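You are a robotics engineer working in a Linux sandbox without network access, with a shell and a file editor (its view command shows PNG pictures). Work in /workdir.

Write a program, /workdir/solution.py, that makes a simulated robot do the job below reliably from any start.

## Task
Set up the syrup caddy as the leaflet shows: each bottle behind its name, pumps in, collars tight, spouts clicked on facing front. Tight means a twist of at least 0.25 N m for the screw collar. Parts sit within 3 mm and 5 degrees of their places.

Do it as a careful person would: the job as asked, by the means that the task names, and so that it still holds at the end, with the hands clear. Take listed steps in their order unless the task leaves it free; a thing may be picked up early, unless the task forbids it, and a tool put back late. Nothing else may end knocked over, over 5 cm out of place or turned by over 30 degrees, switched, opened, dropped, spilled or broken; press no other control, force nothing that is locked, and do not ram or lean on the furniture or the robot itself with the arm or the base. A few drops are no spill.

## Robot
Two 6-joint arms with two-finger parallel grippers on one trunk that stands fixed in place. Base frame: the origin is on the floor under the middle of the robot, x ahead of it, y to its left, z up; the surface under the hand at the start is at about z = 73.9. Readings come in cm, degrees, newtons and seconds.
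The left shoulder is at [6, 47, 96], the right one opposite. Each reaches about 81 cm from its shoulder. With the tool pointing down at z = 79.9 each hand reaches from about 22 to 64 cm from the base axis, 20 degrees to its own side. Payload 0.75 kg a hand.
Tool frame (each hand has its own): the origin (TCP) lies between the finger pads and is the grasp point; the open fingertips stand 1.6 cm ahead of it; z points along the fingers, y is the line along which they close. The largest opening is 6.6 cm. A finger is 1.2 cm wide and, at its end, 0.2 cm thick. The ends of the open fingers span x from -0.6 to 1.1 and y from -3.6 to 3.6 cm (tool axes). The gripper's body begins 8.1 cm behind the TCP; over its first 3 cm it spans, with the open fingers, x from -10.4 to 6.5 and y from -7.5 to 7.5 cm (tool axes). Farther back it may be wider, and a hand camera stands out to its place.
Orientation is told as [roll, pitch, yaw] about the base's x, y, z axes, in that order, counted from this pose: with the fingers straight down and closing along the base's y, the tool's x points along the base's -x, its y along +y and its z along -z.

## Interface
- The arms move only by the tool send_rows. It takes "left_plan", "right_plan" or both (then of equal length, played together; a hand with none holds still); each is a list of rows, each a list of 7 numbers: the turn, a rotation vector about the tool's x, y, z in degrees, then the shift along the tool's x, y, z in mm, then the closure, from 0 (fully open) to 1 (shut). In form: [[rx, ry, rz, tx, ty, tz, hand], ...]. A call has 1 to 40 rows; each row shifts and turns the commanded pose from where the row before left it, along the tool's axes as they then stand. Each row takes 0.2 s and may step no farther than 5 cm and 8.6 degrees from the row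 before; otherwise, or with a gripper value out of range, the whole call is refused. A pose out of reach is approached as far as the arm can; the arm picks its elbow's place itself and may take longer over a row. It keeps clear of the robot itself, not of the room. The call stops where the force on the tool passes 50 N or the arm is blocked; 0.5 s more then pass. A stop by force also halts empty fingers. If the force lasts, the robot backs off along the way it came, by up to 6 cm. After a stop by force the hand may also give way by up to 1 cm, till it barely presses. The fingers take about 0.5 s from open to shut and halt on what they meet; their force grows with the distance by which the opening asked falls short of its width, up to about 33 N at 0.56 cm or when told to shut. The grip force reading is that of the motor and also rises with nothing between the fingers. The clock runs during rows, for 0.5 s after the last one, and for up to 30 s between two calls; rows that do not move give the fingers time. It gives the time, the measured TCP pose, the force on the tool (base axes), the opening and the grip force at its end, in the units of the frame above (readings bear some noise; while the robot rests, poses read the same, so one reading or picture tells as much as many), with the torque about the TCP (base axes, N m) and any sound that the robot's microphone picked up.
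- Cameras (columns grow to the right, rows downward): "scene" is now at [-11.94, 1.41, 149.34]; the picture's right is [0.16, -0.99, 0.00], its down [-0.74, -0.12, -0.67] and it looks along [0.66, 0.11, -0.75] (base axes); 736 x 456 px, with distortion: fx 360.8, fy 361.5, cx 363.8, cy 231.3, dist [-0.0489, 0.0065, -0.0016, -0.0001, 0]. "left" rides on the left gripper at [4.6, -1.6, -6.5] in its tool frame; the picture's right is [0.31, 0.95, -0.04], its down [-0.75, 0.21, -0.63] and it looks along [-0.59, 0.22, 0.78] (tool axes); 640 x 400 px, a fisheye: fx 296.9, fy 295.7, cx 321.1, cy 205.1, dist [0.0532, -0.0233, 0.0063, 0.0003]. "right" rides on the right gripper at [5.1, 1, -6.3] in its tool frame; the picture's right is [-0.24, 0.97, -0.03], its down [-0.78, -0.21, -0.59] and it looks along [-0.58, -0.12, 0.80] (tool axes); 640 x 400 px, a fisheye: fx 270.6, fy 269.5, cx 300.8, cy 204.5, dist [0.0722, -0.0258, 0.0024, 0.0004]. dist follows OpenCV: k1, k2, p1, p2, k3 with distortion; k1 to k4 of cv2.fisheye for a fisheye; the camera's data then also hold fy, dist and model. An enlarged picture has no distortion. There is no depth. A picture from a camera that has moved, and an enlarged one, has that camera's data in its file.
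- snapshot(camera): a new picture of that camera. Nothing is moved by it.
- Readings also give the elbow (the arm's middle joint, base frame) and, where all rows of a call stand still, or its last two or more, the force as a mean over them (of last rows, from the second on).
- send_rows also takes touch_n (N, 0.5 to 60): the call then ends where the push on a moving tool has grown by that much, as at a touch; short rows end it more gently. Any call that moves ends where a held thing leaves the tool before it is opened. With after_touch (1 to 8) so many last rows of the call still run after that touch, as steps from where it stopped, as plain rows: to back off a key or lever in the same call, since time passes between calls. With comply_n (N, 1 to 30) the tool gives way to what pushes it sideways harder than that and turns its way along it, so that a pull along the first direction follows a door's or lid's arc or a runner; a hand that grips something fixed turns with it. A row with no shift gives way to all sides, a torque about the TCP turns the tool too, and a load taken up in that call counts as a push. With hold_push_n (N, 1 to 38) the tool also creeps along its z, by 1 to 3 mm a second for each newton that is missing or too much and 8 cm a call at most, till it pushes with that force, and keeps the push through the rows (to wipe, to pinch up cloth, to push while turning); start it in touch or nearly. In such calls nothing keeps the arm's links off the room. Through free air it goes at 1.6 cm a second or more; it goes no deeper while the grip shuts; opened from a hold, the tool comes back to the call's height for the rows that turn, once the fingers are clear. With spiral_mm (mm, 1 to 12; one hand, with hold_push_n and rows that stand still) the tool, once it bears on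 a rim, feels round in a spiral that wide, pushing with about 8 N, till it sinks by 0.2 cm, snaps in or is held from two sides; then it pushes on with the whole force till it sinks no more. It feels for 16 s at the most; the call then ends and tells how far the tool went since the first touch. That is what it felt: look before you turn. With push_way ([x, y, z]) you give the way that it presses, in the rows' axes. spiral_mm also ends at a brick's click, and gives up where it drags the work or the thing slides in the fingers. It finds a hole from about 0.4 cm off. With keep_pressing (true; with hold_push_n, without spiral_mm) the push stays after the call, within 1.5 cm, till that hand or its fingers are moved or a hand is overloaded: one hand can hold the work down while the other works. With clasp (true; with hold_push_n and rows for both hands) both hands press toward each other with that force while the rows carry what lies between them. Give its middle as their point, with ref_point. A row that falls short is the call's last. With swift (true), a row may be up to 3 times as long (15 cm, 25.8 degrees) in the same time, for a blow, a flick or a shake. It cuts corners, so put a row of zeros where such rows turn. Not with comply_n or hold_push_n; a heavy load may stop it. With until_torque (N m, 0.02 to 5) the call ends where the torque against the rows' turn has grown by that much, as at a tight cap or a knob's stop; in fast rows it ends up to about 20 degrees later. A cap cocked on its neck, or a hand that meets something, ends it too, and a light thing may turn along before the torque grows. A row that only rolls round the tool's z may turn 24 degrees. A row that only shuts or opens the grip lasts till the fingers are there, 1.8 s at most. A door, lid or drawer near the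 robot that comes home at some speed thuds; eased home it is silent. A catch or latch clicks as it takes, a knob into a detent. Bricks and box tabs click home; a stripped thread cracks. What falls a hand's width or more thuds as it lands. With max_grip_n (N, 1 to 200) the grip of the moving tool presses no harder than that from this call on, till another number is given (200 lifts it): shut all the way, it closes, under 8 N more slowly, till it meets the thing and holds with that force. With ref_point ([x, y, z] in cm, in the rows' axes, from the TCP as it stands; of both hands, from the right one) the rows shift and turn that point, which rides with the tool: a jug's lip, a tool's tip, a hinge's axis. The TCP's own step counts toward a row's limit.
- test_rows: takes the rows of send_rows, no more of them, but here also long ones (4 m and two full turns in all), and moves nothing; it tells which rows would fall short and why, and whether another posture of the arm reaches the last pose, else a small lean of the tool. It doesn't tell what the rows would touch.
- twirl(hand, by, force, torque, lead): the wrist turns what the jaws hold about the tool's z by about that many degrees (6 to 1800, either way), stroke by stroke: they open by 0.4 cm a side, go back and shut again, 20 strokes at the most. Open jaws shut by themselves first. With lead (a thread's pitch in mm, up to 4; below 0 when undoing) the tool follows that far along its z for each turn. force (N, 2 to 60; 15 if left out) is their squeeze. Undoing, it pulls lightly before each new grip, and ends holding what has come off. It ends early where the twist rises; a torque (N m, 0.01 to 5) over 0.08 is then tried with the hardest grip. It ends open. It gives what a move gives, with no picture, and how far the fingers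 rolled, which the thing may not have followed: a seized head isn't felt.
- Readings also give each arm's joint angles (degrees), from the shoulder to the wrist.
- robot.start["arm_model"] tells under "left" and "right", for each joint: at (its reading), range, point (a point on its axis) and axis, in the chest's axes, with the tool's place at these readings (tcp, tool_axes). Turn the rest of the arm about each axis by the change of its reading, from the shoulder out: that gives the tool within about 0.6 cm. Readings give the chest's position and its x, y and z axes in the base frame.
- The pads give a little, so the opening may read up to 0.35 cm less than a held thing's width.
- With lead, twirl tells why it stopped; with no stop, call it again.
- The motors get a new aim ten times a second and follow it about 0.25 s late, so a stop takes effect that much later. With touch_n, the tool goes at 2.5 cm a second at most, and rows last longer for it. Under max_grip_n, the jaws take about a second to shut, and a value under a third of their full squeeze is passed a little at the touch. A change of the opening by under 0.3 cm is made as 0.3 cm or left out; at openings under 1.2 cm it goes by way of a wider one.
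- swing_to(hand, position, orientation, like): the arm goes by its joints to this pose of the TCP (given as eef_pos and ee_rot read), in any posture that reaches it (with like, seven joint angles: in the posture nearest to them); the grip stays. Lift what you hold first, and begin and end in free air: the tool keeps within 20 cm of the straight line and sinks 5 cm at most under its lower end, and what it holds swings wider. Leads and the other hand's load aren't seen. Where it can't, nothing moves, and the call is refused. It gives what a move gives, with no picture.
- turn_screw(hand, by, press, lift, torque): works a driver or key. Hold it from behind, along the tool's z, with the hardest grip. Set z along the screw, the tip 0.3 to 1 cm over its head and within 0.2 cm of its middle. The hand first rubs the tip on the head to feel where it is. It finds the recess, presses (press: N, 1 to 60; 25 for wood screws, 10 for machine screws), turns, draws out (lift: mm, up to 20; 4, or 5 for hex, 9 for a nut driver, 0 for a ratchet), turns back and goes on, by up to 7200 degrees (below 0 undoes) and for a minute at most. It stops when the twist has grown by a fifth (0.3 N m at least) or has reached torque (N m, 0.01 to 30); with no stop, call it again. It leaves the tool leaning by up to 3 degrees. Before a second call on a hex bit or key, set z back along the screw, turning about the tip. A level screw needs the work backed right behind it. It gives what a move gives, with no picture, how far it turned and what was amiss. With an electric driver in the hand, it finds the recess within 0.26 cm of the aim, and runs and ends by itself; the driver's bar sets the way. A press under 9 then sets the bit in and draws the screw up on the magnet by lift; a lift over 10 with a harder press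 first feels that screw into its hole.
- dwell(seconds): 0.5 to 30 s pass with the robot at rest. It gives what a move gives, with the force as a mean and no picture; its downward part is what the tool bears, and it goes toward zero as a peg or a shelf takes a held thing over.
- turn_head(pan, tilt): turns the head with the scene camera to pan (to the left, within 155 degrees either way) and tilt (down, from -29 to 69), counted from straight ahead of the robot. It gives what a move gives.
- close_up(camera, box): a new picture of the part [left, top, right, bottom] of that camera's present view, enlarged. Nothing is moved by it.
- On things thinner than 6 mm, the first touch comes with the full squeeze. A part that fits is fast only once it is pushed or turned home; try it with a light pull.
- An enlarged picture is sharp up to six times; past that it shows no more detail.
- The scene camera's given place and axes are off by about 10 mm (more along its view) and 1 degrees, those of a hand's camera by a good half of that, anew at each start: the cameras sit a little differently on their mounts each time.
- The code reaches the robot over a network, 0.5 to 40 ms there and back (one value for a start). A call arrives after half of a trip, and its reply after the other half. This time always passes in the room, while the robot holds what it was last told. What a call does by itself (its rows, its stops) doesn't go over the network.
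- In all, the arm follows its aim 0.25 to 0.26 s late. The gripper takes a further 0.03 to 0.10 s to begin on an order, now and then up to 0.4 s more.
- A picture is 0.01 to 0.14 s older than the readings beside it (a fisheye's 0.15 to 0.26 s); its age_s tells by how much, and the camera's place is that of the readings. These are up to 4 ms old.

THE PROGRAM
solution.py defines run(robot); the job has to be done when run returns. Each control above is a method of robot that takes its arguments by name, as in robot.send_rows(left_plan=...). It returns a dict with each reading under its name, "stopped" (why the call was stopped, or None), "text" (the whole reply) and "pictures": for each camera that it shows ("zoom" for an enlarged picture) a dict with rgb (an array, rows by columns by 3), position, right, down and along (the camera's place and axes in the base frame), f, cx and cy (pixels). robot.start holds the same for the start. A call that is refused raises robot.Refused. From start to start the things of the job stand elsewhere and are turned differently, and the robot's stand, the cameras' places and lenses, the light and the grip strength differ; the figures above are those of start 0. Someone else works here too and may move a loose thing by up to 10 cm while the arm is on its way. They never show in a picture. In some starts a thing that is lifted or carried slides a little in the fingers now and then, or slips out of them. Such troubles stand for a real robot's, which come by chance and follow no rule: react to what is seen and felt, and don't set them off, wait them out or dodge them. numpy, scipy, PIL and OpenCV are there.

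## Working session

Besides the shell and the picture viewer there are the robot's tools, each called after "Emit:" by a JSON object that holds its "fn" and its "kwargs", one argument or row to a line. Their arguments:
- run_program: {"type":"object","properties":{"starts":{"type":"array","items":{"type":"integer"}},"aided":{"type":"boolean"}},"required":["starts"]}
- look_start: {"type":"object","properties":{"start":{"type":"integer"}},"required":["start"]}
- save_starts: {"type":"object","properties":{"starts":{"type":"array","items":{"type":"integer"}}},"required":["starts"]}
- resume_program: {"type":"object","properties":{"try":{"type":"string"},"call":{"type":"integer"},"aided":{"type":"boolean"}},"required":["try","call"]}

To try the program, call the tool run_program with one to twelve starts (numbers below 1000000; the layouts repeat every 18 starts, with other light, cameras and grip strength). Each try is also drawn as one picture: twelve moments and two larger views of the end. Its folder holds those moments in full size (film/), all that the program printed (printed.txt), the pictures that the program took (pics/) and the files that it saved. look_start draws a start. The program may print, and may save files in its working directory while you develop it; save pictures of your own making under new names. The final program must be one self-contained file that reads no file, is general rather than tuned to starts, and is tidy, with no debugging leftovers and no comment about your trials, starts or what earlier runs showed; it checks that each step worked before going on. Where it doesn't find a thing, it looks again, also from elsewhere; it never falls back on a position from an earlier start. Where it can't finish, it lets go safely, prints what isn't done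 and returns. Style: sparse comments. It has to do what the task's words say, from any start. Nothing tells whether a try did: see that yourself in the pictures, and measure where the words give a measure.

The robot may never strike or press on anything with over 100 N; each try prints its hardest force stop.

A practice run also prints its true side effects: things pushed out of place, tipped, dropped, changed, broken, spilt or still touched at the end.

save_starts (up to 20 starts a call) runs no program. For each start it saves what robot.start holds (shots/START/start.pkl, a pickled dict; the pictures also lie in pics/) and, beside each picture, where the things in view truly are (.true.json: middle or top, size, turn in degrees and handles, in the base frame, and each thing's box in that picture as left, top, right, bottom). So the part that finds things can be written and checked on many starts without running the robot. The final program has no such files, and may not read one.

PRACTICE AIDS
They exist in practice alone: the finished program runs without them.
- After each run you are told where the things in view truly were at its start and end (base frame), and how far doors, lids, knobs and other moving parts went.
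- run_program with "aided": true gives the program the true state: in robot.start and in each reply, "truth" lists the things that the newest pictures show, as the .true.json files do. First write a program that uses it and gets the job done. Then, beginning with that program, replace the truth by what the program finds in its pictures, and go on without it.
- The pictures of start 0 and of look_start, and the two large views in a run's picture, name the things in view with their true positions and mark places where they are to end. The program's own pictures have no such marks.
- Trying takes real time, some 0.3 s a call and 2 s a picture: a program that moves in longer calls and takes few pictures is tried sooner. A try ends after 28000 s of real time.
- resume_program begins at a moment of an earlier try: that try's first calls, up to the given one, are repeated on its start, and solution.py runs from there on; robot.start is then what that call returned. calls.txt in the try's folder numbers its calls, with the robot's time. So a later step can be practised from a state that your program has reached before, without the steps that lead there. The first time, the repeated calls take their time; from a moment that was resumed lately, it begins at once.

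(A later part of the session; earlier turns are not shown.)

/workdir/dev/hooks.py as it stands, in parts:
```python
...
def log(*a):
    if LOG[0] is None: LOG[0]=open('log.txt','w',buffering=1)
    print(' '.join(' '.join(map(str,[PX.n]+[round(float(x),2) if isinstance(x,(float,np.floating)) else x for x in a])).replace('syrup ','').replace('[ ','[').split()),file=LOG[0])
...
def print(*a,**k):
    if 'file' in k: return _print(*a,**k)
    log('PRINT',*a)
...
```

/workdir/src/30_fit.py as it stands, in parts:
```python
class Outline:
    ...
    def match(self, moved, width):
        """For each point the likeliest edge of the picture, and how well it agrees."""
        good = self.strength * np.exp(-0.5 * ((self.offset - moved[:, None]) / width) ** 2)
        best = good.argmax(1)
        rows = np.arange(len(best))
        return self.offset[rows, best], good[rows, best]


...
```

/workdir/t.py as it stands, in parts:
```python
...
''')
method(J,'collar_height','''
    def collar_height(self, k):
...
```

```bash
cd /workdir && for s in 1 2 3 4 6 7 8; do echo "== $s"; grep -E "twirl|collar_height [-0-9]|lower False" runs/015_start$s/log.txt | sed -e "s/the twist at the wrist rose to the torque asked for/TW/; s/'fingers rolled': //; s/'strokes': //; s/'stopped': //; s/ 0\.[0-9]s$//; s/twirl//; s/collar_height/h/" | cut -d' ' -f2- | tr '\n' ' '; echo; done; cat > stat.py <<'E'
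import sys,re,glob,collections,numpy as np
np.set_printoptions(precision=2,suppress=True,linewidth=200)
S=collections.defaultdict(list)
for r in sys.argv[1:]:
  for f in glob.glob(f'runs/{r}_start*/log.txt'):
    for l in open(f):
        m=re.match(r'(\d+) see (\w+) (\w+) \d+ \[.*?\] sc (\S+) seen (\S+) x \[(.*?)\] \[(.*?)\]',l)
        if m: S[m[2],m[3]].append((float(m[4]),float(m[5]),*map(float,m[6].split()),f.split('/')[1][9:]+':'+m[1]))
for k,v in sorted(S.items()):
    a=np.array([x[:5] for x in v]); v.sort()
    print(*k,len(v),'sc',np.percentile(a[:,0],[0,10,50]),'seen',a[:,1].min(),'xy',np.percentile(np.hypot(a[:,2],a[:,3]),[50,100]),'z',np.percentile(a[:,4],[0,50,100]),[x[-1] for x in v[:2]])
E
python stat.py 015; grep -h -B1 "lower " runs/015_start[24]/log.txt | grep glide | cut -c1-130 | sed -n '1~2p'; grep -h " press " runs/015_start*/log.txt | awk '{print $3}' | sort | uniq -c
```

```text
== 1
 {660.0, 8}  {120.0, 2}  {'TW', 39.0, 2} h 0.15 lower False [0.2 0.18 0.55] [-2.9 -5.5 8.2]  {660.0, 5}  {'TW', 72.0, 4} h 0.18  {660.0, 5}  {120.0, 2}  {'TW', 46.0, 3} h 0.2 
== 2
 {660.0, 5}  {'TW', 39.0, 2} h 0.18  {660.0, 5}  {'TW', 12.0, 2} h 0.18  {660.0, 5}  {120.0, 2}  {'TW', 10.0, 2} h 0.19 
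== 3
 {630.0, 8}  {'TW', 65.0, 3} h 0.13  {660.0, 5}  {'TW', 52.0, 3} h 0.19  {660.0, 5}  {'TW', 58.0, 3} h 0.21 
== 4
lower False [0.15 -0.36 3.98] [-1.7 0.7 5.2] lower False [0.21 -0.63 3.92] [-1.1 0.3 2.6] lower False [0.47 -0.35 3.9 ] [-0.3 -0.5 3.1]  {660.0, 8}  {120.0, 2}  {'TW', 87.0, 4} h 0.15  {'TW', 606.0, 7} h 0.24  {351.0, 5}  {120.0, 2}  {120.0, 2}  {'TW', 28.0, 2} h 0.19 
== 6
 {513.0, 8}  {120.0, 2}  {'TW', 22.0, 2} h 0.01  {660.0, 5}  {'TW', 91.0, 3}  {'the grip shut on nothing', 25.0, 1}  {'the jaws are shut, and hold nothing', 0.0, 0} 
== 7
 {'TW', 515.0, 6} h 0.26  {660.0, 5}  {'TW', 12.0, 2} h 0.21  {660.0, 5}  {'TW', 17.0, 2} h 0.22 
== 8
 {660.0, 6}  {'TW', 49.0, 2} h 0.26  {'TW', 620.0, 6} h 0.19  {'TW', 621.0, 6} h 0.13 
caddy_shift caddy 108 sc [0.15 0.55 0.68] seen 0.6 xy [0.02 3.5 ] z [0. 0. 0.] ['6:469', '6:408']
collar_height collar 22 sc [0.21 0.27 0.57] seen 0.59 xy [0.14 0.4 ] z [-0.79 -0.64  0.17] ['6:465', '6:482']
face_front spout 18 sc [0.62 0.63 0.67] seen 1.0 xy [0.04 0.1 ] z [-0.1   0.02  0.12] ['7:546', '1:556']
fetch_caddy caddy 7 sc [0.68 0.7  0.71] seen 0.46 xy [0.12 0.15] z [-0.07 -0.04  0.04] ['4:43', '6:43']
new_stance caddy 18 sc [0.76 0.76 0.77] seen 1.0 xy [0.02 0.82] z [-0.12 -0.01  0.09] ['6:54', '8:13']
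put_on bottle 21 sc [0.73 0.74 0.79] seen 0.41 xy [0.11 0.3 ] z [-0.02 -0.01  0.  ] ['4:303', '7:274']
put_on caddy 24 sc [0.46 0.5  0.6 ] seen 0.0 xy [0.12 0.4 ] z [-0.03  0.    0.07] ['6:209', '4:148']
put_on collar 18 sc [0.41 0.45 0.49] seen 0.25 xy [0.1 0.4] z [-0.01  0.    0.02] ['2:471', '7:469']
put_on pump 22 sc [0.25 0.36 0.47] seen 0.56 xy [0.07 0.69] z [-0.02  0.01  0.02] ['6:344', '4:413']
seated bottle 21 sc [0.56 0.6  0.64] seen 0.84 xy [0.11 0.22] z [-0.11 -0.08  0.  ] ['3:221', '6:189']
seated collar 20 sc [0.5  0.56 0.66] seen 0.61 xy [0.08 0.25] z [-0.12  0.03  0.17] ['6:436', '4:427']
seated pump 21 sc [0.47 0.5  0.56] seen 0.66 xy [0.14 0.32] z [0.07 0.17 0.28] ['6:258', '6:292']
seated spout 18 sc [0.58 0.62 0.69] seen 0.84 xy [0.1  0.37] z [-0.29 -0.03  0.05] ['2:512', '7:480']
see_held bottle 55 sc [0.37 0.45 0.59] seen 0.84 xy [0.02 0.2 ] z [-0.22  0.    0.31] ['4:165', '4:156']
see_held collar 44 sc [0.58 0.63 0.69] seen 0.87 xy [0.03 0.22] z [-0.01  0.03  0.14] ['6:375', '6:342']
see_held pump 84 sc [0.23 0.28 0.38] seen 0.58 xy [0.16 1.14] z [-0.49  0.15  1.22] ['6:311', '6:277']
see_held spout 39 sc [0.53 0.54 0.66] seen 0.53 xy [0.02 0.1 ] z [-0.06  0.    0.13] ['4:499', '3:463']
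sight_caddy caddy 105 sc [0.49 0.57 0.7 ] seen 0.45 xy [0.13 2.57] z [-1.44 -0.01  0.7 ] ['7:74', '2:98']
take bottle 21 sc [0.62 0.64 0.68] seen 0.8 xy [0.27 0.54] z [-0.14  0.08  0.38] ['7:198', '3:197']
take collar 21 sc [0.62 0.68 0.72] seen 0.82 xy [0.17 0.3 ] z [-0.34 -0.1   0.07] ['4:404', '6:368']
take pump 21 sc [0.61 0.65 0.68] seen 0.78 xy [0.28 0.44] z [-0.4  -0.12  0.12] ['6:268', '6:233']
take spout 18 sc [0.67 0.68 0.74] seen 0.96 xy [0.11 0.21] z [-0.29  0.02  0.18] ['3:456', '8:453']
152 glide [[-5 2 -26] [-1 -2 1] [2 2 -6] [-4 -3 7] [2 -8 -2] [-6 -3 -2] [2 3 -4] [-5 3 0] [5 -9 16]]
222 glide [[-3 1 -34] [-2 -2 -7] [-2 3 8] [-2 3 -14] [1 -2 -2] [1 1 8] [4 -2 2] [-1 -1 6] [1 -2 11]]
288 glide [[0 -6 -17] [3 4 18] [-9 -7 -7] [11 13 6] [4 -1 5] [-3 2 0] [-8 2 1] [-4 1 2] [-3 12 35]]
353 glide [[0 8 -9] [7 -8 2] [1 -1 -3] [7 7 14] [-6 3 2] [-5 -1 4] [4 -3 -6] [-9 -3 27]]
437 glide [[-6 13 12] [1 -5 -9] [-2 -4 -5] [-5 -5 0] [-1 11 3] [13 4 -1] [-12 6 3] [2 0 16]]
507 glide [[-6 -4 1] [-6 5 -11] [-1 2 -8] [1 1 9] [3 7 28]]
146 glide [[-3 1 -30] [1 -10 18] [0 -10 -11] [-5 -6 24] [5 -19 102]]
163 glide [[-2 -5 -18] [-7 6 -5] [6 -3 3] [14 -3 25] [37 -12 94]]
210 glide [[9 -14 -14] [-10 11 -37] [-1 -1 9] [6 3 21] [8 -9 -4] [-8 -2 9] [-5 -3 0] [-1 -7 15] [-6 -3 20]]
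280 glide [[-2 3 -2] [-7 4 12] [9 7 -3] [-6 -2 -8] [-7 -4 5] [4 3 1] [-7 -1 -1] [-3 -4 1] [6 7 32]]
348 glide [[3 -8 -6] [6 6 17] [-15 -6 -15] [5 -5 5] [7 -1 6] [-3 6 -11] [-1 8 17] [-8 -7 -13] [6 15 53]]
423 glide [[3 5 0] [2 0 5] [1 0 -9] [3 -9 -3] [-1 1 0] [-2 -1 8] [2 5 0] [5 4 10]]
507 glide [[-6 4 -25] [4 0 25] [2 -3 20] [-4 0 -21] [2 4 29]]
564 glide [[5 6 0] [2 -14 -2] [1 5 4] [-8 -5 -12] [4 7 29]]
     16 12
      8 19
      5 26
      3 32
      1 38
```

```bash
cd /workdir && ls && wc -l src/* dev/*.py && cat mk.sh sum.sh ed.py && cat dev/main5.py dev/hooks.py
```

```text
dev
ed.py
lay.py
mk.sh
mont.py
old
pics
runs
shots
solution.py
src
start0
stat.py
sum.sh
t.py
t2.py
t3.py
    86 src/10_geom.py
   159 src/20_view.py
   175 src/30_fit.py
   161 src/35_shapes.py
   260 src/40_arm.py
   157 src/50_eyes.py
   170 src/60_world.py
   162 src/70_plan.py
   537 src/80_job.py
     9 src/90_main.py
    34 dev/arm0.py
    21 dev/base0.py
    15 dev/caddy_p.py
    65 dev/exp1.py
     9 dev/finger_p.py
    38 dev/fit_parts.py
   120 dev/hooks.py
   178 dev/job1.py
    36 dev/job2.py
    62 dev/job3.py
    30 dev/kin0.py
     2 dev/load.py
     8 dev/main1.py
     6 dev/main2.py
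     8 dev/main3.py
    37 dev/main4.py
    12 dev/main5.py
    23 dev/offline.py
    19 dev/ov.py
    56 dev/parts_p.py
     2 dev/peek.py
    58 dev/viz.py
  2715 total
#!/bin/bash
cd /workdir; for f in src/[1-8]*.py dev/hooks.py "$@"; do cat $f; echo; echo; done > solution.py; python -c "exec(compile(open('solution.py').read(),'solution.py','exec'))"
#!/bin/bash
for d in /workdir/runs/$1_start*; do echo "== ${d##*/}"; grep -E "PRINT|END|Trace|REFUSED|GAVE|UNDONE \['" $d/log.txt | sed -e 's/; the commanded.*//' -e 's/Traceback.*\(File.*File.*\)/\1/' | cut -c1-${2:-260} | head -${3:-14}; python - $d/log.txt <<'P'
import sys,re
for l in open(sys.argv[1]):
    if 'VERDICT' in l:
        parts=l.split('|'); out=[re.search(r'\[.*yaw \S+',l).group(0)]
        for p in parts:
            r=re.findall(r'(\w*)\((\S+) (\S+) z(\S+) y(\S+) t(\S+)\)',p)
            if r: out.append(f"{','.join(x[0] for x in r if x[0])} n{len(r)} d{max(max(abs(float(x[1])),abs(float(x[2]))) for x in r)} z{'/'.join(sorted(set(x[3] for x in r)))} y{max(abs(int(x[4])) for x in r)} t{max(int(x[5]) for x in r)}")
        print('V',' |'.join(out))
P
done
def sub(f,a,b,n=1):
    p='/workdir/'+f; s=open(p).read(); assert s.count(a)>=1,(f,a); assert n==0 or s.count(a)==n,(f,a,s.count(a)); open(p,'w').write(s.replace(a,b))
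def method(f,name,new):
    import re
    p='/workdir/'+f; s=open(p).read(); m=re.search(r'    def '+name+r'\(.*?(?=\n\n    def |\n\n    # |\n\n    @|\n\n\nclass |\n\n\ndef |\n*\Z)',s,re.S); assert m,name
    open(p,'w').write(s[:m.start()]+new.strip('\n')+s[m.end():])
_fit_on=Job.fit_on
def fit_on(self,shape,count):
    if self.placed(shape)<count: checkpoint(self,f'{shape.name}{count}')
    _fit_on(self,shape,count)
Job.fit_on=fit_on
def main(robot):
    job = Job(robot)
    try: job.work()
    except Trouble as t: log('GAVE UP',t)
    finally:
        job.clear_hands(); checkpoint(job,'end'); log('UNDONE',job.undone())
        if PX.truth: verdict(job)
import sys, pickle, time, traceback, os, glob, json
exec(open('/workdir/dev/viz.py').read())
np.set_printoptions(precision=2,suppress=True,linewidth=220)
LOG=[None]
def log(*a):
    if LOG[0] is None: LOG[0]=open('log.txt','w',buffering=1)
    print(' '.join(' '.join(map(str,[PX.n]+[round(float(x),2) if isinstance(x,(float,np.floating)) else x for x in a])).replace('syrup ','').replace('[ ','[').split()),file=LOG[0])
class Proxy:
    time=0; n=0; truth=[]; last=None; echo=False
    def bind(s,r): s.r=r; s.start=r.start; s.Refused=r.Refused; s.truth=r.start.get('truth',[])
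    def __getattr__(s,name):
        f=getattr(s.r,name)
        def call(**k):
            s.n+=1
            try: r=f(**k)
            except s.Refused as e: log('REFUSED',name,e); raise
            s.truth=r.get('truth',s.truth); s.last=r; s.time=r.get('time_s',s.time)
            odd={a:b for a,b in r.items() if not a.startswith(('left_','right_','chest','head pan','left joints allow','right joints allow','stopped in','stops so far')) and a not in('truth','text','pictures','time_s') and b is not None}
            if odd and name not in('snapshot','close_up'): log(name,odd)
            return r
        return call
PX=Proxy()
NAMES={'Caddy':'caddy','Stand':'stand','Bottle':'bottle','Pump':'syrup pump','Collar':'collar','Spout':'spout'}
def true_pose(t):
    n=t['name']; s=max(t['size'])/{'caddy':24.2,'stand':22,'bottle':11.6,'pump':13.3,'collar':3.5,'spout':5.8}[n.split()[-1]]
    T=pose([*t['centre'][:2],t['foot_top_z'][0]],about_z(t['yaw']))
    if 'spout' in n: T=T@pose(R=about_z(-90))@pose([-1.5*s,0,0])
    if n.endswith('pump'): T=T@pose([0,0,9.8*s])
    if 'caddy' in n or 'stand' in n: T=T@pose(R=about_z(90))
    return T
def show(T): return f'{T[:3,3]} yaw {yaw_of(T):.1f} lean {lean_of(T):.1f}'
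def vs(thing,T=None):
    T=thing.T if T is None else T
    c=[t for t in things(PX.truth,NAMES.get(type(thing.shape).__name__,'?')) if 'size' in t]
    if not c: return show(T)
    t=min(c,key=lambda t:norm(true_pose(t)[:3,3]-T[:3,3])); U=true_pose(t)
    return show(T)+f' | true {U[:3,3]} yaw {yaw_of(U):.0f} tilt {t["tilt"]}'
_shot=Shot.__init__
def shot_init(s,*a,**k): _shot(s,*a,**k); s.n=PX.n
Shot.__init__=shot_init
_measure=Eyes.measure
KEEP=[]; QUIET=[0]
def measure(self,ths,shots,*a,**k):
    t0=time.process_time(); f=_measure(self,ths,shots,*a,**k)
    if not QUIET[0]: log('  see',sys._getframe(1).f_code.co_name,ths[0].shape.name,len(ths),[s.n for s in shots],f'sc {f.score:.2f} seen {f.seen:.2f} x',f.x[:3],(f.x[3:]/DEG).round(1),vs(ths[0],f.T),f'{time.process_time()-t0:.1f}s')
    for s in shots if not QUIET[0] else []:
        S=[(s.view,t.shape,s.back@f.move@t.T@scaled(self.size),1) for t in ths]+[(s.view,FINGER,s.back@F,0) for F in s.fingers]
        S+=[(s.view,t.shape,s.back@t.T@scaled(self.size),0) for t in k.get('screens',()) if t not in ths]
        KEEP.append((s.n,[(type(q[1]).__name__,q[2],q[3]) for q in S]))
    return f
Eyes.measure=measure
def traced(cls,name,quiet=False,after=None,before=None):
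    f=getattr(cls,name)
    @functools.wraps(f)
    def g(self,*a,**k):
        t0=time.process_time()
        if before: log(name.upper(),*before(self,*a))
        QUIET[0]+=quiet
        try: r=f(self,*a,**k)
        finally: QUIET[0]-=quiet
        if after: log(' ',name,*after(self,r,*a),f'{time.process_time()-t0:.1f}s')
        return r
    setattr(cls,name,g)
def keep_thing(w,t,shot): KEEP.append((shot.n,[(type(t.shape).__name__,shot.back@t.T@scaled(w.eyes.size),1)])); return shot.n
traced(World,'scan',True,lambda s,r,shape,n,rests,wide,c:[shape.name,len(r),'of',n,'rests',len(rests),'pic',wide.n])
traced(World,'confirm',True,lambda s,r,t,shot:[t.shape.name,r,vs(t),keep_thing(s,t,shot)])
traced(World,'refresh',True,lambda s,r,ts:[len(ts),'lost',[(t.shape.name,t.at) for t in ts if t not in s.things]])
traced(World,'syrup_colour',after=lambda s,r,b:[r]); traced(World,'name_colours',after=lambda s,r:r)
traced(Planner,'choose',after=lambda s,r,arms,part,*a:[r[0]]+([r[1].hand,'slant',slant_of(r[2]),'pick',slant_of(part.T@r[2]),'place',slant_of(r[3]@r[2]),show(r[3])] if r[1] else []))
traced(Planner,'route',after=lambda s,r,*a:[len(r),[T[:3,3].round().astype(int).tolist() for T in r[::4]]])
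traced(Planner,'drag',after=lambda s,r:[show(T) for T in r])
traced(Eyes,'calibrate',after=lambda s,r:[s.size,s.table,show(r)])
traced(Arm,'jaws',after=lambda s,r,g:[g,s.gap])
traced(Arm,'press',after=lambda s,r,q,n,p:[n,s.force,s.moment,s.T[:3,3]])
traced(Arm,'settle',after=lambda s,r,g,*a:[(s.T-g)[:3,3]])
traced(Job,'lower',after=lambda s,r,end,*a:[r,(s.held.arm.T@s.held.grip-end)[:3,3],s.held.arm.force])
traced(Job,'collar_height',after=lambda s,r,*a:[r])
traced(Job,'add_part',before=lambda s,sh,n:[sh.name,n,'t',PX.time])
for n_ in('fetch_caddy','sight_caddy','take','put_on','set_down','tighten','face_front','search_by_hand'): traced(Job,n_,before=lambda s,*a:[x for x in a if isinstance(x,int)])
_glide=Arm.glide
def glide(s,poses):
    out=[]
    try:
        for m in _glide(s,poses): out.append((m*100).round().astype(int).tolist()); yield m
    finally: log('  glide',str(out).replace(',',''))
Arm.glide=glide
_print=print
def print(*a,**k):
    if 'file' in k: return _print(*a,**k)
    log('PRINT',*a)
def verdict(job):
    job.eyes.scene(); T=[t for t in PX.truth if 'centre' in t]; C=true_pose(things(T,'caddy')[0]); s=max(things(T,'caddy')[0]['size'])/24.2; out=[]
    for n in('bottle','syrup pump','collar','spout'):
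        row=[]
        for t in sorted(things(T,n),key=lambda t:t['centre'][1]):
            U=inv(C)@true_pose(t); p=U[:3,3]; row.append(f"{t['name'][:4] if n=='bottle' else ''}({p[0]:.1f} {wrap(p[1],7.82*s):.1f} z{p[2]/s:.2f} y{wrap(yaw_of(U)+180,{'bottle':90,'spout':360}.get(n,1e-3)):.0f} t{t['tilt']})")
        out.append(n[-6:]+' '+' '.join(row))
    log('VERDICT',show(C),' | '.join(out))
def named():
    g={k:v for k,v in globals().items() if isinstance(v,Shape) or (isinstance(v,type) and v.__module__==Shape.__module__)}; g['PX']=PX; return g
View.__getstate__=lambda v:{k:x for k,x in v.__dict__.items() if k not in('rgb','smooth','fields','usable')}
def checkpoint(job,name):
    ids={id(v):k for k,v in named().items()}
    class P(pickle.Pickler):
        def persistent_id(s,o): return ids.get(id(o))
    with open(f'ck_{name}.pkl','wb') as f: P(f).dump((job,PX.n,PX.last['time_s'] if 'time_s' in PX.last else None,PX.start0))
    log('CHECKPOINT',name)
def restore(run,name):
    class U(pickle.Unpickler):
        def persistent_load(s,k): return named()[k]
    st=os.getcwd().split('_start')[-1].split('_')[0]
    job,PX.n,t,PX.start0=U(open(glob.glob(f'/workdir/runs/{run}_start{st}/ck_{name}.pkl')[0],'rb')).load(); PX.start=PX.start0
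    return job
def run(robot):
    PX.bind(robot); PX.start0={k:v for k,v in robot.start.items() if k!='pictures'}
    t0=time.time()
    try: main(PX)
    except Exception: log(traceback.format_exc())
    pickle.dump(KEEP,open('fits.pkl','wb'))
    log('END real',time.time()-t0,'cpu',time.process_time())
```

```bash
cd /workdir && cat src/80_job.py src/90_main.py
```

```text
WORK_PLACE = np.array([31.0, -7.0])
ORDER = [BOTTLE, PUMP, COLLAR, SPOUT]
TWIST = 0.36
RUN_UP = 1.8


class Job:
    def __init__(self, robot):
        self.robot = robot
        self.left, self.right = self.arms = Arm(robot, "left"), Arm(robot, "right")
        self.eyes = Eyes(robot, self.arms)
        self.world = World(self.eyes)
        self.planner = Planner(self.world)
        self.stacks = [[], [], []]
        self.tight, self.clicked, self.facing = set(), set(), set()
        self.syrups = self.held = None

    # Moving about

    def hover(self, arm, T):
        """A pose above T from which the hand passes over everything."""
        tops = [apply(t.T, t.shape.points * self.eyes.size)[:, 2].max() for t in self.world.things]
        T = up(T, max(max(tops + [self.eyes.table + 16]) + 4.5 - T[2, 3], 0))
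        inward = -about_z(arm.heading(T[:3, 3]))[:, 0]
        return next((H for H in (shifted(T, inward * d) for d in range(0, 16, 2)) if arm.ease(H) > 6), T)

    def rise(self, arm):
        high = self.hover(arm, arm.T)
        if high[2, 3] > arm.T[2, 3] + 0.5:
            arm.move(high)

    def go_over(self, arm, T):
        self.rise(arm)
        arm.travel(self.hover(arm, T))

    def park(self, arm):
        if not arm.parked:
            self.rise(arm)
            arm.closure = 0.0
            arm.travel(pose([27, 53 * arm.side, 105], tool(0)))
            arm.parked = True

    def let_go(self, arm, gap):
        arm.load, self.held = 0.0, None
        arm.follow([arm.q])
        arm.jaws(gap)
        arm.move(back(arm.T, 4.5), speed=2)

    def persist(self, action, *args, tries=8):
        """Tries a step again, with the hands cleared, till it has worked."""
        for left in reversed(range(tries)):
            try:
                return action(*args)
            except (Trouble, self.robot.Refused) as trouble:
                print(f"{action.__name__}: {trouble}")
                self.clear_hands()
                if not left:
                    raise Trouble(trouble)

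    def clear_hands(self):
        """Puts back what is held and takes both hands away."""
        for arm in self.arms:
            try:
                if self.held and self.held.arm is arm and arm.gap > 0.6:
                    arm.move(up(arm.T, self.held.part.shape.rise), speed=1.5)
                    self.set_down(self.held.origin)
            except Trouble:
                self.feel_down(arm)
            for _ in range(3):
                try:
                    if arm.closure == 1:
                        self.let_go(arm, min(arm.gap + 1.6, 6.6))
                    self.park(arm)
                except Trouble:
                    arm.swing(arm.q - np.array([0, 8, 0, 0, 0, 0]) * DEG)

    def feel_down(self, arm):
        if arm.gap > 0.6:
            row = [0, 0, 0, *map(float, -10 * arm.T[2, :3]), 1]
            arm.read(self.robot.send_rows(**{arm.hand + "_plan": [row] * 30}, touch_n=10))
            arm.swing(arm.q)

    # The caddy

    def find(self, shape, near):
        found = self.world.hunt(shape, 1, near)
        if not found:
            raise Trouble(f"the {shape.name} is not to be seen")
        return found[0]

    def open_eyes(self):
        for arm in self.arms:
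            self.park(arm)
        self.eyes.face(-3, 50)
        for arm in self.arms:
            views = [(self.eyes.lenses[arm], self.robot.start[arm.hand + "_finger_gap"])]
            arm.jaws(4.6)
            views.append((self.eyes.hand(arm).view, arm.gap))
            arm.closure = 0.0
            self.eyes.find_fingers(arm, views)

    def new_stance(self):
        """Finds the caddy in the scene and adds that sighting to the calibration."""
        eyes, world = self.eyes, self.world
        for _ in range(2):
            world.caddy = caddy = world.caddy or self.find(CADDY, 0)
            shot = eyes.scene(caddy.at + 2 * UP, 19)
            fit = eyes.measure([caddy], [shot], [3, 3, 3, 0.03, 0.03, 0.1], {0: 5, 1: 9, 5: 0.2}, blur=4)
            if fit.score > 0.6 and fit.seen > 0.9:
                eyes.stances.append(fit.T)
                eyes.note(shot, fit)
                caddy.T = eyes.calibrate()
                return
            world.things.remove(caddy)
            world.caddy = None
        raise Trouble("the caddy is not to be seen")

    def sight_caddy(self, arm, views):
        """Calibrates an arm by looking at the caddy from several postures."""
        eyes, caddy, before = self.eyes, self.world.caddy, list(self.eyes.sightings)
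        for yaw, tilt, along in views:
            R = tool(arm.heading(caddy.at) - arm.side * yaw, tilt)
            T = pose(apply(caddy.T, [0, along * arm.side, 3]) - R @ [2.2, 0, 14], R)
            T = next((H for H in (back(T, d) for d in (0, 3, 6)) if self.planner.room(H, 6.6, []) > 1.5), back(T, 9))
            if arm.ease(T) > 3:
                if arm.parked:
                    arm.travel(self.hover(arm, T))
                arm.travel(T)
                shot = eyes.hand(arm)
                fit = eyes.measure([caddy], [shot], [2, 2, 1, 0.05, 0.05, 0.07], {0: 4, 1: 4, 2: 1.8, 5: 0.12})
                if fit.score > 0.5:
                    eyes.note(shot, fit, arm)
                    caddy.T = eyes.calibrate()
        self.park(arm)
        if len(eyes.sightings) < len(before) + len(views) // 2 or self.caddy_shift()[1] > 0.5:
            eyes.sightings = before
            self.new_stance()
            raise Trouble(f"the {arm.hand} camera did not see the caddy stand still")

    def caddy_shift(self):
        """The move that takes the caddy and its load to where they are seen, and how far it takes a corner."""
        caddy, things = self.world.caddy, self.world.things
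        shot = self.eyes.scene(caddy.at + 6 * UP, 24)
        for reach in ({0: 1.5, 1: 1.5, 5: 0.1}, {0: 11, 1: 11, 5: 0.4}):
            fit = self.eyes.measure([caddy] + [s[0] for s in self.stacks if s], [shot], [3, 3, 0, 0, 0, 0.2], reach, things, blur=4)
            if fit.score > 0.5:
                corners = apply(caddy.T, CADDY.points)
                return fit.move, np.linalg.norm(apply(fit.move, corners) - corners, axis=1).max()
        return np.eye(4), np.inf

    def follow_caddy(self):
        move, length = self.caddy_shift()
        if length > 0.3:
            for thing in [self.world.caddy] + sum(self.stacks, []):
                thing.T = move @ thing.T

    def fetch_caddy(self):
        """Draws the caddy, by the walls between two pockets, to where the hands can work from straight above."""
        eyes, arm = self.eyes, self.right
        self.new_stance()
        self.take_stock(STAND, PUMP, BOTTLE)
        self.sight_caddy(arm, [(10, 30, 3), (-25, 35, 0), (-40, 40, 0)])
        caddy, (half_way, goal) = self.world.caddy, self.planner.drag()
        hold = pose(np.array([-1.0, -POCKET_PITCH / 2, 5.0]) * eyes.size, tool(0, 35))
        arm.closure = 0.2
        arm.travel(self.hover(arm, caddy.T @ hold))
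        arm.move(up(caddy.T @ hold, 4))
        fit = eyes.measure([caddy], [eyes.hand(arm)], [1, 1, 0.3, 0.01, 0.01, 0.05], {0: 1.5, 1: 1.5})
        if fit.score < 0.45:
            raise Trouble("the caddy is not where it was seen")
        arm.move(fit.T @ hold, speed=1.5)
        arm.jaws(0)
        if not 1.8 < arm.gap / eyes.size < 3.2:
            raise Trouble("the fingers missed the caddy")
        arm.move(half_way @ hold, goal @ hold, speed=1.2)
        now = arm.T @ inv(hold)
        arm.move(pose([*(2 * goal - now)[:2, 3], eyes.table], about_z(-yaw_of(now))) @ hold, speed=1)
        now = arm.T @ inv(hold)
        caddy.T = pose([*now[:2, 3], eyes.table], about_z(yaw_of(now)))
        self.let_go(arm, 5.3)
        self.park(arm)
        self.new_stance()
        if norm(self.world.caddy.at - goal[:3, 3]) > 2.2 or abs(yaw_of(self.world.caddy.T)) > 10:
            raise Trouble("the caddy has not come to its place")

    def calibrate_arms(self):
        self.persist(self.sight_caddy, self.left, [(10, 30, 3), (50, 30, 0), (-40, 35, 2), (0, 38, -5), (85, 20, 6), (30, 5, 8)])
        self.persist(self.sight_caddy, self.right, [(-10, 30, 0), (-55, 0, -3), (-90, 25, 2), (-130, 0, 2), (40, 25, 0), (20, 0, 0)])
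        self.world.things, self.world.stand = [self.world.caddy], None

    # Loose parts

    def loose(self, shape):
        return [t for t in self.world.things if t.shape is shape and not any(t in stack for stack in self.stacks)]

    def missing(self, shape):
        return (1 if shape is STAND else 3) - sum(t.shape is shape for t in self.world.things)

    def take_stock(self, *shapes):
        """Looks whether the loose things of these shapes are still there, and looks for those that are not."""
        world = self.world
        world.refresh([t for shape in shapes for t in self.loose(shape)])
        for shape in shapes:
            if shape is STAND and self.missing(STAND):
                world.stand = None
                world.stand = self.find(STAND, -30)
            elif self.missing(shape):
                world.hunt(shape, self.missing(shape), 20 if shape is BOTTLE else -20)

    def search_by_hand(self, shape):
        """Looks with the hands' cameras at the places that are hidden from the head."""
        eyes, caddy = self.eyes, self.world.caddy
        places = [(self.right, apply(caddy.T, [x, y, 0])) for x, y in ((11, -7), (11, 7), (22, -22), (-9, -20), (-9, 0))]
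        for arm, place in places + [(self.left, apply(caddy.T, [x, 27, 0])) for x in (22, -5)]:
            poses = [self.hover(arm, pose(place - R @ [-9, 0, 20], R))
                     for R in (tool(arm.heading(place) + yaw, tilt) for tilt in (-20, 0, 15) for yaw in (0, 40))]
            T = next((T for T in poses if arm.ease(T) > 5), None)
            if T is not None and not self.loose(shape):
                self.park(self.left if arm is self.right else self.right)
                arm.travel(T)
                self.world.scan(shape, 1, [shape.upright] + shape.fallen, eyes.hand(arm, place, 16),
                                functools.partial(eyes.hand, arm, half=12))
        self.clear_hands()

    def read_names(self):
        """Pairs each name plate with the bottle of its colour: green, red and dark brown."""
        def ranked(colours):
            green = max(range(3), key=lambda i: colours[i][1] / (colours[i][0] + 10))
            return [green] + sorted(set(range(3)) - {green}, key=lambda i: colours[i][0] - colours[i][1])

        self.take_stock(STAND, *ORDER)
        if self.missing(BOTTLE):
            raise Trouble("not all bottles are to be seen")
        syrups = [self.world.syrup_colour(bottle) for bottle in self.loose(BOTTLE)]
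        self.syrups = {k: syrups[i] for k, i in zip(ranked(self.world.name_colours()), ranked(syrups))}

    def pocket_for(self, part):
        """The pocket that waits for this part."""
        waiting = [k for k in (2, 1, 0) if len(self.stacks[k]) == ORDER.index(part.shape)]
        if part.shape is not BOTTLE:
            return waiting[0]
        colour = self.world.syrup_colour(part)
        return min(waiting, key=lambda k: np.std(np.log((colour + 15) / (self.syrups[k] + 15))))

    def seat(self, shape, k):
        """Where a part belongs, with its x toward the caddy's front."""
        caddy, size = self.world.caddy, self.eyes.size
        T = caddy.T @ pose(np.array([0, (k - 1) * POCKET_PITCH, POCKET_FLOOR + shape.seat]) * size, about_z(180))
        under = self.stacks[k][:ORDER.index(shape)]
        if under:
            T[:2, 3] = self.world.core(under[-1])[:2]
        return T

    # Taking and placing

    def take(self, arm, part, hold):
        eyes, world, shape = self.eyes, self.world, part.shape
        near = part.T @ hold @ pose([-1, 0, -5])
        arm.closure = 0.0 if self.planner.room(near, 6.6, [part]) > 1 else 1 - shape.opening / 6.6
        arm.travel(self.hover(arm, near))
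        arm.move(near)
        shot = eyes.hand(arm, world.core(part), 4 + 0.4 * np.abs(shape.points).max())
        lean = 0.01 if lean_of(part.T) < 8 else 0.04
        fit = eyes.measure([part], [shot], [0.5, 0.5, 0.2, lean, lean, 0.05], {0: 1, 1: 1, 2: 0.6}, world.things, blur=4)
        if fit.score < shape.sure - 0.08:
            world.things.remove(part)
            raise Trouble(f"the {shape.name} is not where it was seen")
        part.T, goal = fit.T, fit.T @ hold
        arm.closure = 1 - shape.opening / 6.6
        arm.move(back(goal, 3), speed=1.5)
        for miss in arm.glide([back(goal, 2), back(goal, 1), goal]):
            if norm(miss) > 0.7:
                arm.move(back(goal, 4))
                raise Trouble(f"something is in the way of the fingers at the {shape.name}")
        arm.settle(goal, 0.14, tries=3)
        arm.jaws(0)
        if abs(arm.gap - shape.width * eyes.size) > 0.3:
            raise Trouble(f"the fingers missed the {shape.name}")
        self.held, arm.load = Held(arm, part), shape.weight
        arm.move(up(arm.T, self.planner.lift(part)), speed=1.2)
        self.see_held()

    def see_held(self, below=0.0):
        """Measures how the part lies in the fingers; the picture also shows what is that far below it."""
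        arm, part, eyes = self.held.arm, self.held.part, self.eyes
        part.T = arm.T @ self.held.grip
        height = np.ptp(part.shape.points @ part.T[2, :3])
        shot = eyes.hand(arm, self.world.core(part) - UP * (1 + below / 2), 4 + 0.37 * height + 0.4 * below)
        pivot = arm.T @ pose(part.shape.pad)
        spread = np.array([0.3, 0.1, 0.3, 0.03, 0.08, 0.05])
        fit = eyes.measure([part], [shot], spread, {0: 0.5, 2: 0.6, 4: 0.1}, self.world.things, pivot)
        if fit.score < 0.55:
            swung = [pivot @ pose(R=turn([0, a * DEG, 0])) @ inv(pivot) @ part.T for a in range(-96, 97, 12)]
            wide = eyes.measure([part], [shot], 2 * spread, {0: 1, 2: 1, 4: 0.1}, self.world.things, pivot, swung, blur=4)
            fit = wide if wide.worth > fit.worth + 0.05 else fit
        if fit.score < 0.25 or arm.gap < 0.6:
            raise Trouble(f"the {part.shape.name} is not in the fingers as it should be")
        part.T, self.held.grip = fit.T, inv(arm.T) @ fit.T
        return shot

    def carry(self, end, rise):
        arm, part = self.held.arm, self.held.part
        part.T = arm.T @ self.held.grip
        arm.move(*self.planner.route(arm, part, up(self.held.tool_for(end), rise)), speed=2.2 if arm.load else 3.2)

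    def lower(self, end, rise, past=0.2):
        """Lowers the held part, which is free down to rise; tells whether it came all the way."""
        arm, goal = self.held.arm, self.held.tool_for(end)
        heights = np.r_[rise + RUN_UP * np.array([0.67, 0.33]), np.linspace(rise, -past, min(int(rise / 0.9), 5) + 2)]
        for height, miss in zip(heights, arm.glide(up(goal, height) for height in heights)):
            if height < rise and miss[2] + min(height, 0) > 0.5:
                return False
        return True

    def set_down(self, end):
        arm, part = self.held.arm, self.held.part
        rise = self.planner.lift(Thing(part.shape, end)) - 1 if lean_of(end) < 20 else 2.0
        self.carry(end, rise + RUN_UP)
        self.see_held()
        arm.move(up(self.held.tool_for(end), rise + RUN_UP), speed=1.5)
        self.lower(end, rise, 0.1)
        part.T = arm.T @ self.held.grip
        self.let_go(arm, part.shape.opening)
        self.world.things.remove(part)

    def put_on(self, k, seat):
        """Lines the held part up with what is seen of its seat and lowers it there."""
        arm, part, eyes = self.held.arm, self.held.part, self.eyes
        shape, stack = part.shape, self.stacks[k]
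        rise, lowest = shape.rise * eyes.size, UP * shape.points[:, 2].min() * eyes.size
        under = stack[-2:][::-1] if shape is SPOUT else stack[-1:] or [self.world.caddy]
        self.carry(seat, rise + RUN_UP)
        for aside in (0, 0, 0.15, -0.15):
            shot = self.see_held(4.0)
            fit = eyes.measure(under, [shot], [0.25, 0.25, 0.05, 0, 0, 0.02], {0: 0.7, 1: 0.7}, self.world.things)
            if fit.score < 0.3:
                raise Trouble(f"the seat of the {shape.name} is not where it was seen")
            end = shifted(fit.move @ seat, aside * unit(arm.T[:3, 0] * [1, 1, 0]))
            above = up(self.held.tool_for(end), rise + RUN_UP)
            arm.move(above, speed=1)
            arm.settle(above, 0.15, apply(self.held.grip, lowest), tries=2)
            arm.heard = ""
            if self.lower(end, rise):
                break
            arm.move(above, speed=1)
        else:
            raise Trouble(f"the {shape.name} does not go on")
        if shape is SPOUT:
            self.click(k)
        part.T = end
        self.let_go(arm, shape.opening + 0.5)
        self.seated(part, k, eyes.hand(arm, self.world.core(part), 6))

    def seated(self, part, k, shot):
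        """Adds the part to the pocket's stack if the picture shows it on its seat."""
        seat = self.seat(part.shape, k)
        guesses = [seat @ pose(R=R) for R in (SPOUT.upright if part.shape is SPOUT else [np.eye(3)])]
        others = [t for t in self.world.things if t is not part]
        fit = self.eyes.measure([Thing(part.shape, seat)], [shot], [0.15, 0.15, 0.3, 0.005, 0.005, 0.1],
                                {0: 0.3, 1: 0.3, 2: 1.5, 5: 0.1}, others, guesses=guesses, blur=4)
        if fit.score > 0.38 and fit.seen > 0.25 and norm(fit.T[:3, 3] - seat[:3, 3]) < 0.7:
            part.T = fit.T
            self.stacks[k].append(part)
            self.world.things = others + [part]

    def placed(self, shape):
        return sum(len(stack) > ORDER.index(shape) for stack in self.stacks)

    def add_part(self, shape, count):
        """Brings the number of parts of this shape in the caddy up to count."""
        arms = self.arms if shape is BOTTLE else self.arms[::-1]
        for _ in range(5):
            self.survey(shape)
            if self.placed(shape) < count:
                self.handle(arms, sorted(self.loose(shape), key=lambda t: (lean_of(t.T) > 30, t.at[0])))
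            if self.placed(shape) >= count:
                return
        raise Trouble(f"no {shape.name} has come onto its seat")

    def survey(self, shape):
        """With the hands out of the way, finds the caddy and the parts that are still to go on."""
        self.clear_hands()
        self.follow_caddy()
        self.take_stock(*([BOTTLE] if shape is BOTTLE else [STAND] + ORDER[ORDER.index(shape):]))
        for k, stack in enumerate(self.stacks):
            if self.missing(shape) and len(stack) == ORDER.index(shape):
                seat = self.seat(shape, k)
                self.seated(Thing(shape, seat), k, self.eyes.scene(apply(seat, shape.core), 16))
        if self.missing(shape) and not self.loose(shape):
            self.search_by_hand(shape)
            if not self.loose(shape):
                raise Trouble(f"no {shape.name} is to be seen")

    def handle(self, arms, parts):
        """Puts one of the parts on; if none can go there as it lies, lays the first one better."""
        for part in parts:
            k = self.pocket_for(part)
            able = arms[:1] if part.shape is SPOUT else arms
            _, arm, hold, end = self.planner.choose(able, part, self.ends(part.shape, k), self.stacks[k])
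            if arm:
                self.take(arm, part, hold)
                return self.put_on(k, end)
        _, arm, hold, end = self.planner.regrip(arms, parts[0])
        self.take(arm, parts[0], hold)
        return self.set_down(end)

    def ends(self, shape, k):
        seats = [self.seat(shape, k) @ pose(R=about_z(yaw)) for yaw in shape.turns]
        return lambda hold: [(seat.copy(), abs(slant_of(hold) - shape.slant) / 100) for seat in seats
                             if slant_of(hold) < shape.most_slant + 1]

    # Fastening

    def grip_from_above(self, part, T):
        arm = self.right
        if norm(arm.T[:3, 3] - T[:3, 3]) > 8 or norm(turn_of(arm.T[:3, :3] @ T[:3, :3].T)) > 50 * DEG:
            self.go_over(arm, T)
        arm.closure = 1 - (part.shape.opening + 0.4) / 6.6
        arm.move(up(T, 3.5), speed=1.5)
        if any(norm(miss) > 0.7 for miss in arm.glide([up(T, 2.3), up(T, 1.1), T])):
            raise Trouble(f"something is in the way of the fingers at the {part.shape.name}")
        arm.settle(T, 0.09, tries=3)

    def collar_height(self, k):
        """How far the collar stands above the end of its thread."""
        collar, eyes = self.stacks[k][2], self.eyes
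        fit = eyes.measure([collar], [eyes.hand(self.right, collar.at, 6)], [0.15, 0.15, 0.5, 0.02, 0.02, 0],
                           {0: 0.4, 1: 0.4, 2: 1.2}, self.world.things, blur=4)
        if fit.score < 0.35:
            raise Trouble("the collar is not to be seen on its bottle")
        collar.T = fit.T
        return collar.at[2] - self.seat(COLLAR, k)[2, 3] + THREAD_TRAVEL * eyes.size

    def screw(self, collar, turns):
        """Turns a collar by these angles, one after the other; tells whether it came to take the full twist."""
        arm, stop = self.right, None
        self.grip_from_above(collar, pose(collar.at + UP * 1.7, tool(arm.heading(collar.at))))
        for by in turns:
            if not stop:
                reply = self.robot.twirl(hand=arm.hand, by=by, lead=4 if by > 0 else -4, torque=TWIST, force=15)
                stop = arm.read(reply)["stopped"]
        arm.swing(arm.q)
        self.let_go(arm, 5.5)
        return "twist" in str(stop)

    def tighten(self, k):
        """Screws a collar down; one that binds before the end of its thread is eased back."""
        pump, collar = self.stacks[k][1:]
        if self.right.parked:
            self.follow_caddy()
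        for _ in range(3):
            firm = self.screw(collar, (660, 120, 120, 120, 120))
            down = self.collar_height(k) < 0.5
            if firm and down:
                pump.T[:2, 3] = collar.at[:2]
                self.tight.add(k)
                return
            if firm:
                self.screw(collar, [-150])
        raise Trouble("the collar is not yet tight")

    def click(self, k):
        arm = self.right
        q, point = arm.q.copy(), apply(arm.T, SPOUT.pad)
        for newtons in (12, 19, 26, 32, 38):
            if "snap" not in arm.heard and arm.force[2] < 38:
                arm.press(q, newtons, point)
        if "snap" in arm.heard:
            self.clicked.add(k)

    def face_front(self, k):
        """Looks at a spout; turns it to the front and presses it home if need be."""
        arm, spout, eyes = self.right, self.stacks[k][3], self.eyes
        if arm.parked:
            self.follow_caddy()
        for _ in range(4):
            arm.closure = 0.0
            self.go_over(arm, pose(spout.at + UP * 6.5, tool(yaw_of(self.world.caddy.T) + 30)))
            guesses = [pose(spout.at, about_z(yaw_of(spout.T) + yaw)) for yaw in range(0, 360, 15)]
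            fit = eyes.measure([spout], [eyes.hand(arm, self.world.core(spout), 6)], [0.2, 0.2, 0.15, 0, 0, 0.1],
                               {0: 0.5, 1: 0.5, 5: 0.15}, self.world.things, guesses=guesses, blur=4)
            if fit.score < 0.35:
                raise Trouble("the spout is not to be seen on its pump")
            spout.T = fit.T
            askew = wrap(yaw_of(self.seat(SPOUT, k)) - yaw_of(spout.T))
            if abs(askew) < 2 and k in self.clicked:
                self.facing.add(k)
                return
            self.facing.clear()
            grips = [spout.T @ pose(SPOUT.core * eyes.size - R @ SPOUT.pad, R) for R in map(tool, (180, 205, 155, 0))]
            turns = [pose(spout.at, about_z(a)) @ pose(-spout.at) for a in np.linspace(0, askew, 8)]
            grip = max(grips, key=lambda T: min(arm.ease(*[move @ T for move in turns]), 15))
            self.grip_from_above(spout, grip)
            arm.heard = ""
            arm.jaws(0)
            arm.move(*[move @ grip for move in turns], speed=1)
            if k not in self.clicked:
                self.click(k)
            spout.T = turns[-1] @ spout.T
            self.let_go(arm, 5)
        raise Trouble("the spout does not click on facing front")

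    # The whole job

    def work(self):
        self.persist(self.open_eyes, tries=2)
        self.persist(self.fetch_caddy, tries=4)
        self.calibrate_arms()
        self.persist(self.read_names, tries=3)
        self.assemble()

    def assemble(self):
        for shape, count in itertools.product(ORDER, (1, 2, 3)):
            self.fit_on(shape, count)
        for k in (0, 1, 2) * 4:
            if k not in self.facing:
                self.persist(self.face_front, k, tries=3)

    def fit_on(self, shape, count):
        if self.placed(shape) < count:
            self.persist(self.add_part, shape, count)
        for k, stack in enumerate(self.stacks):
            if len(stack) == 3 and k not in self.tight:
                self.persist(self.tighten, k, tries=3)

    def undone(self):
        counts = {"bottles not in the caddy": self.placed(BOTTLE), "pumps not in": self.placed(PUMP),
                  "collars not tight": len(self.tight), "spouts not clicked on facing front": len(self.facing)}
        return [f"{3 - count} {what}" for what, count in counts.items() if count < 3]


class Held:
    def __init__(self, arm, part):
        self.arm, self.part, self.origin, self.grip = arm, part, part.T.copy(), inv(arm.T) @ part.T

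    def tool_for(self, T):
        return T @ inv(self.grip)
def run(robot):
    job = Job(robot)
    try:
        job.work()
    except Trouble as trouble:
        print(f"Cannot go on: {trouble}")
    finally:
        job.clear_hands()
    print("Not done: " + ", ".join(job.undone()) if job.undone() else "The caddy is set up.")
```

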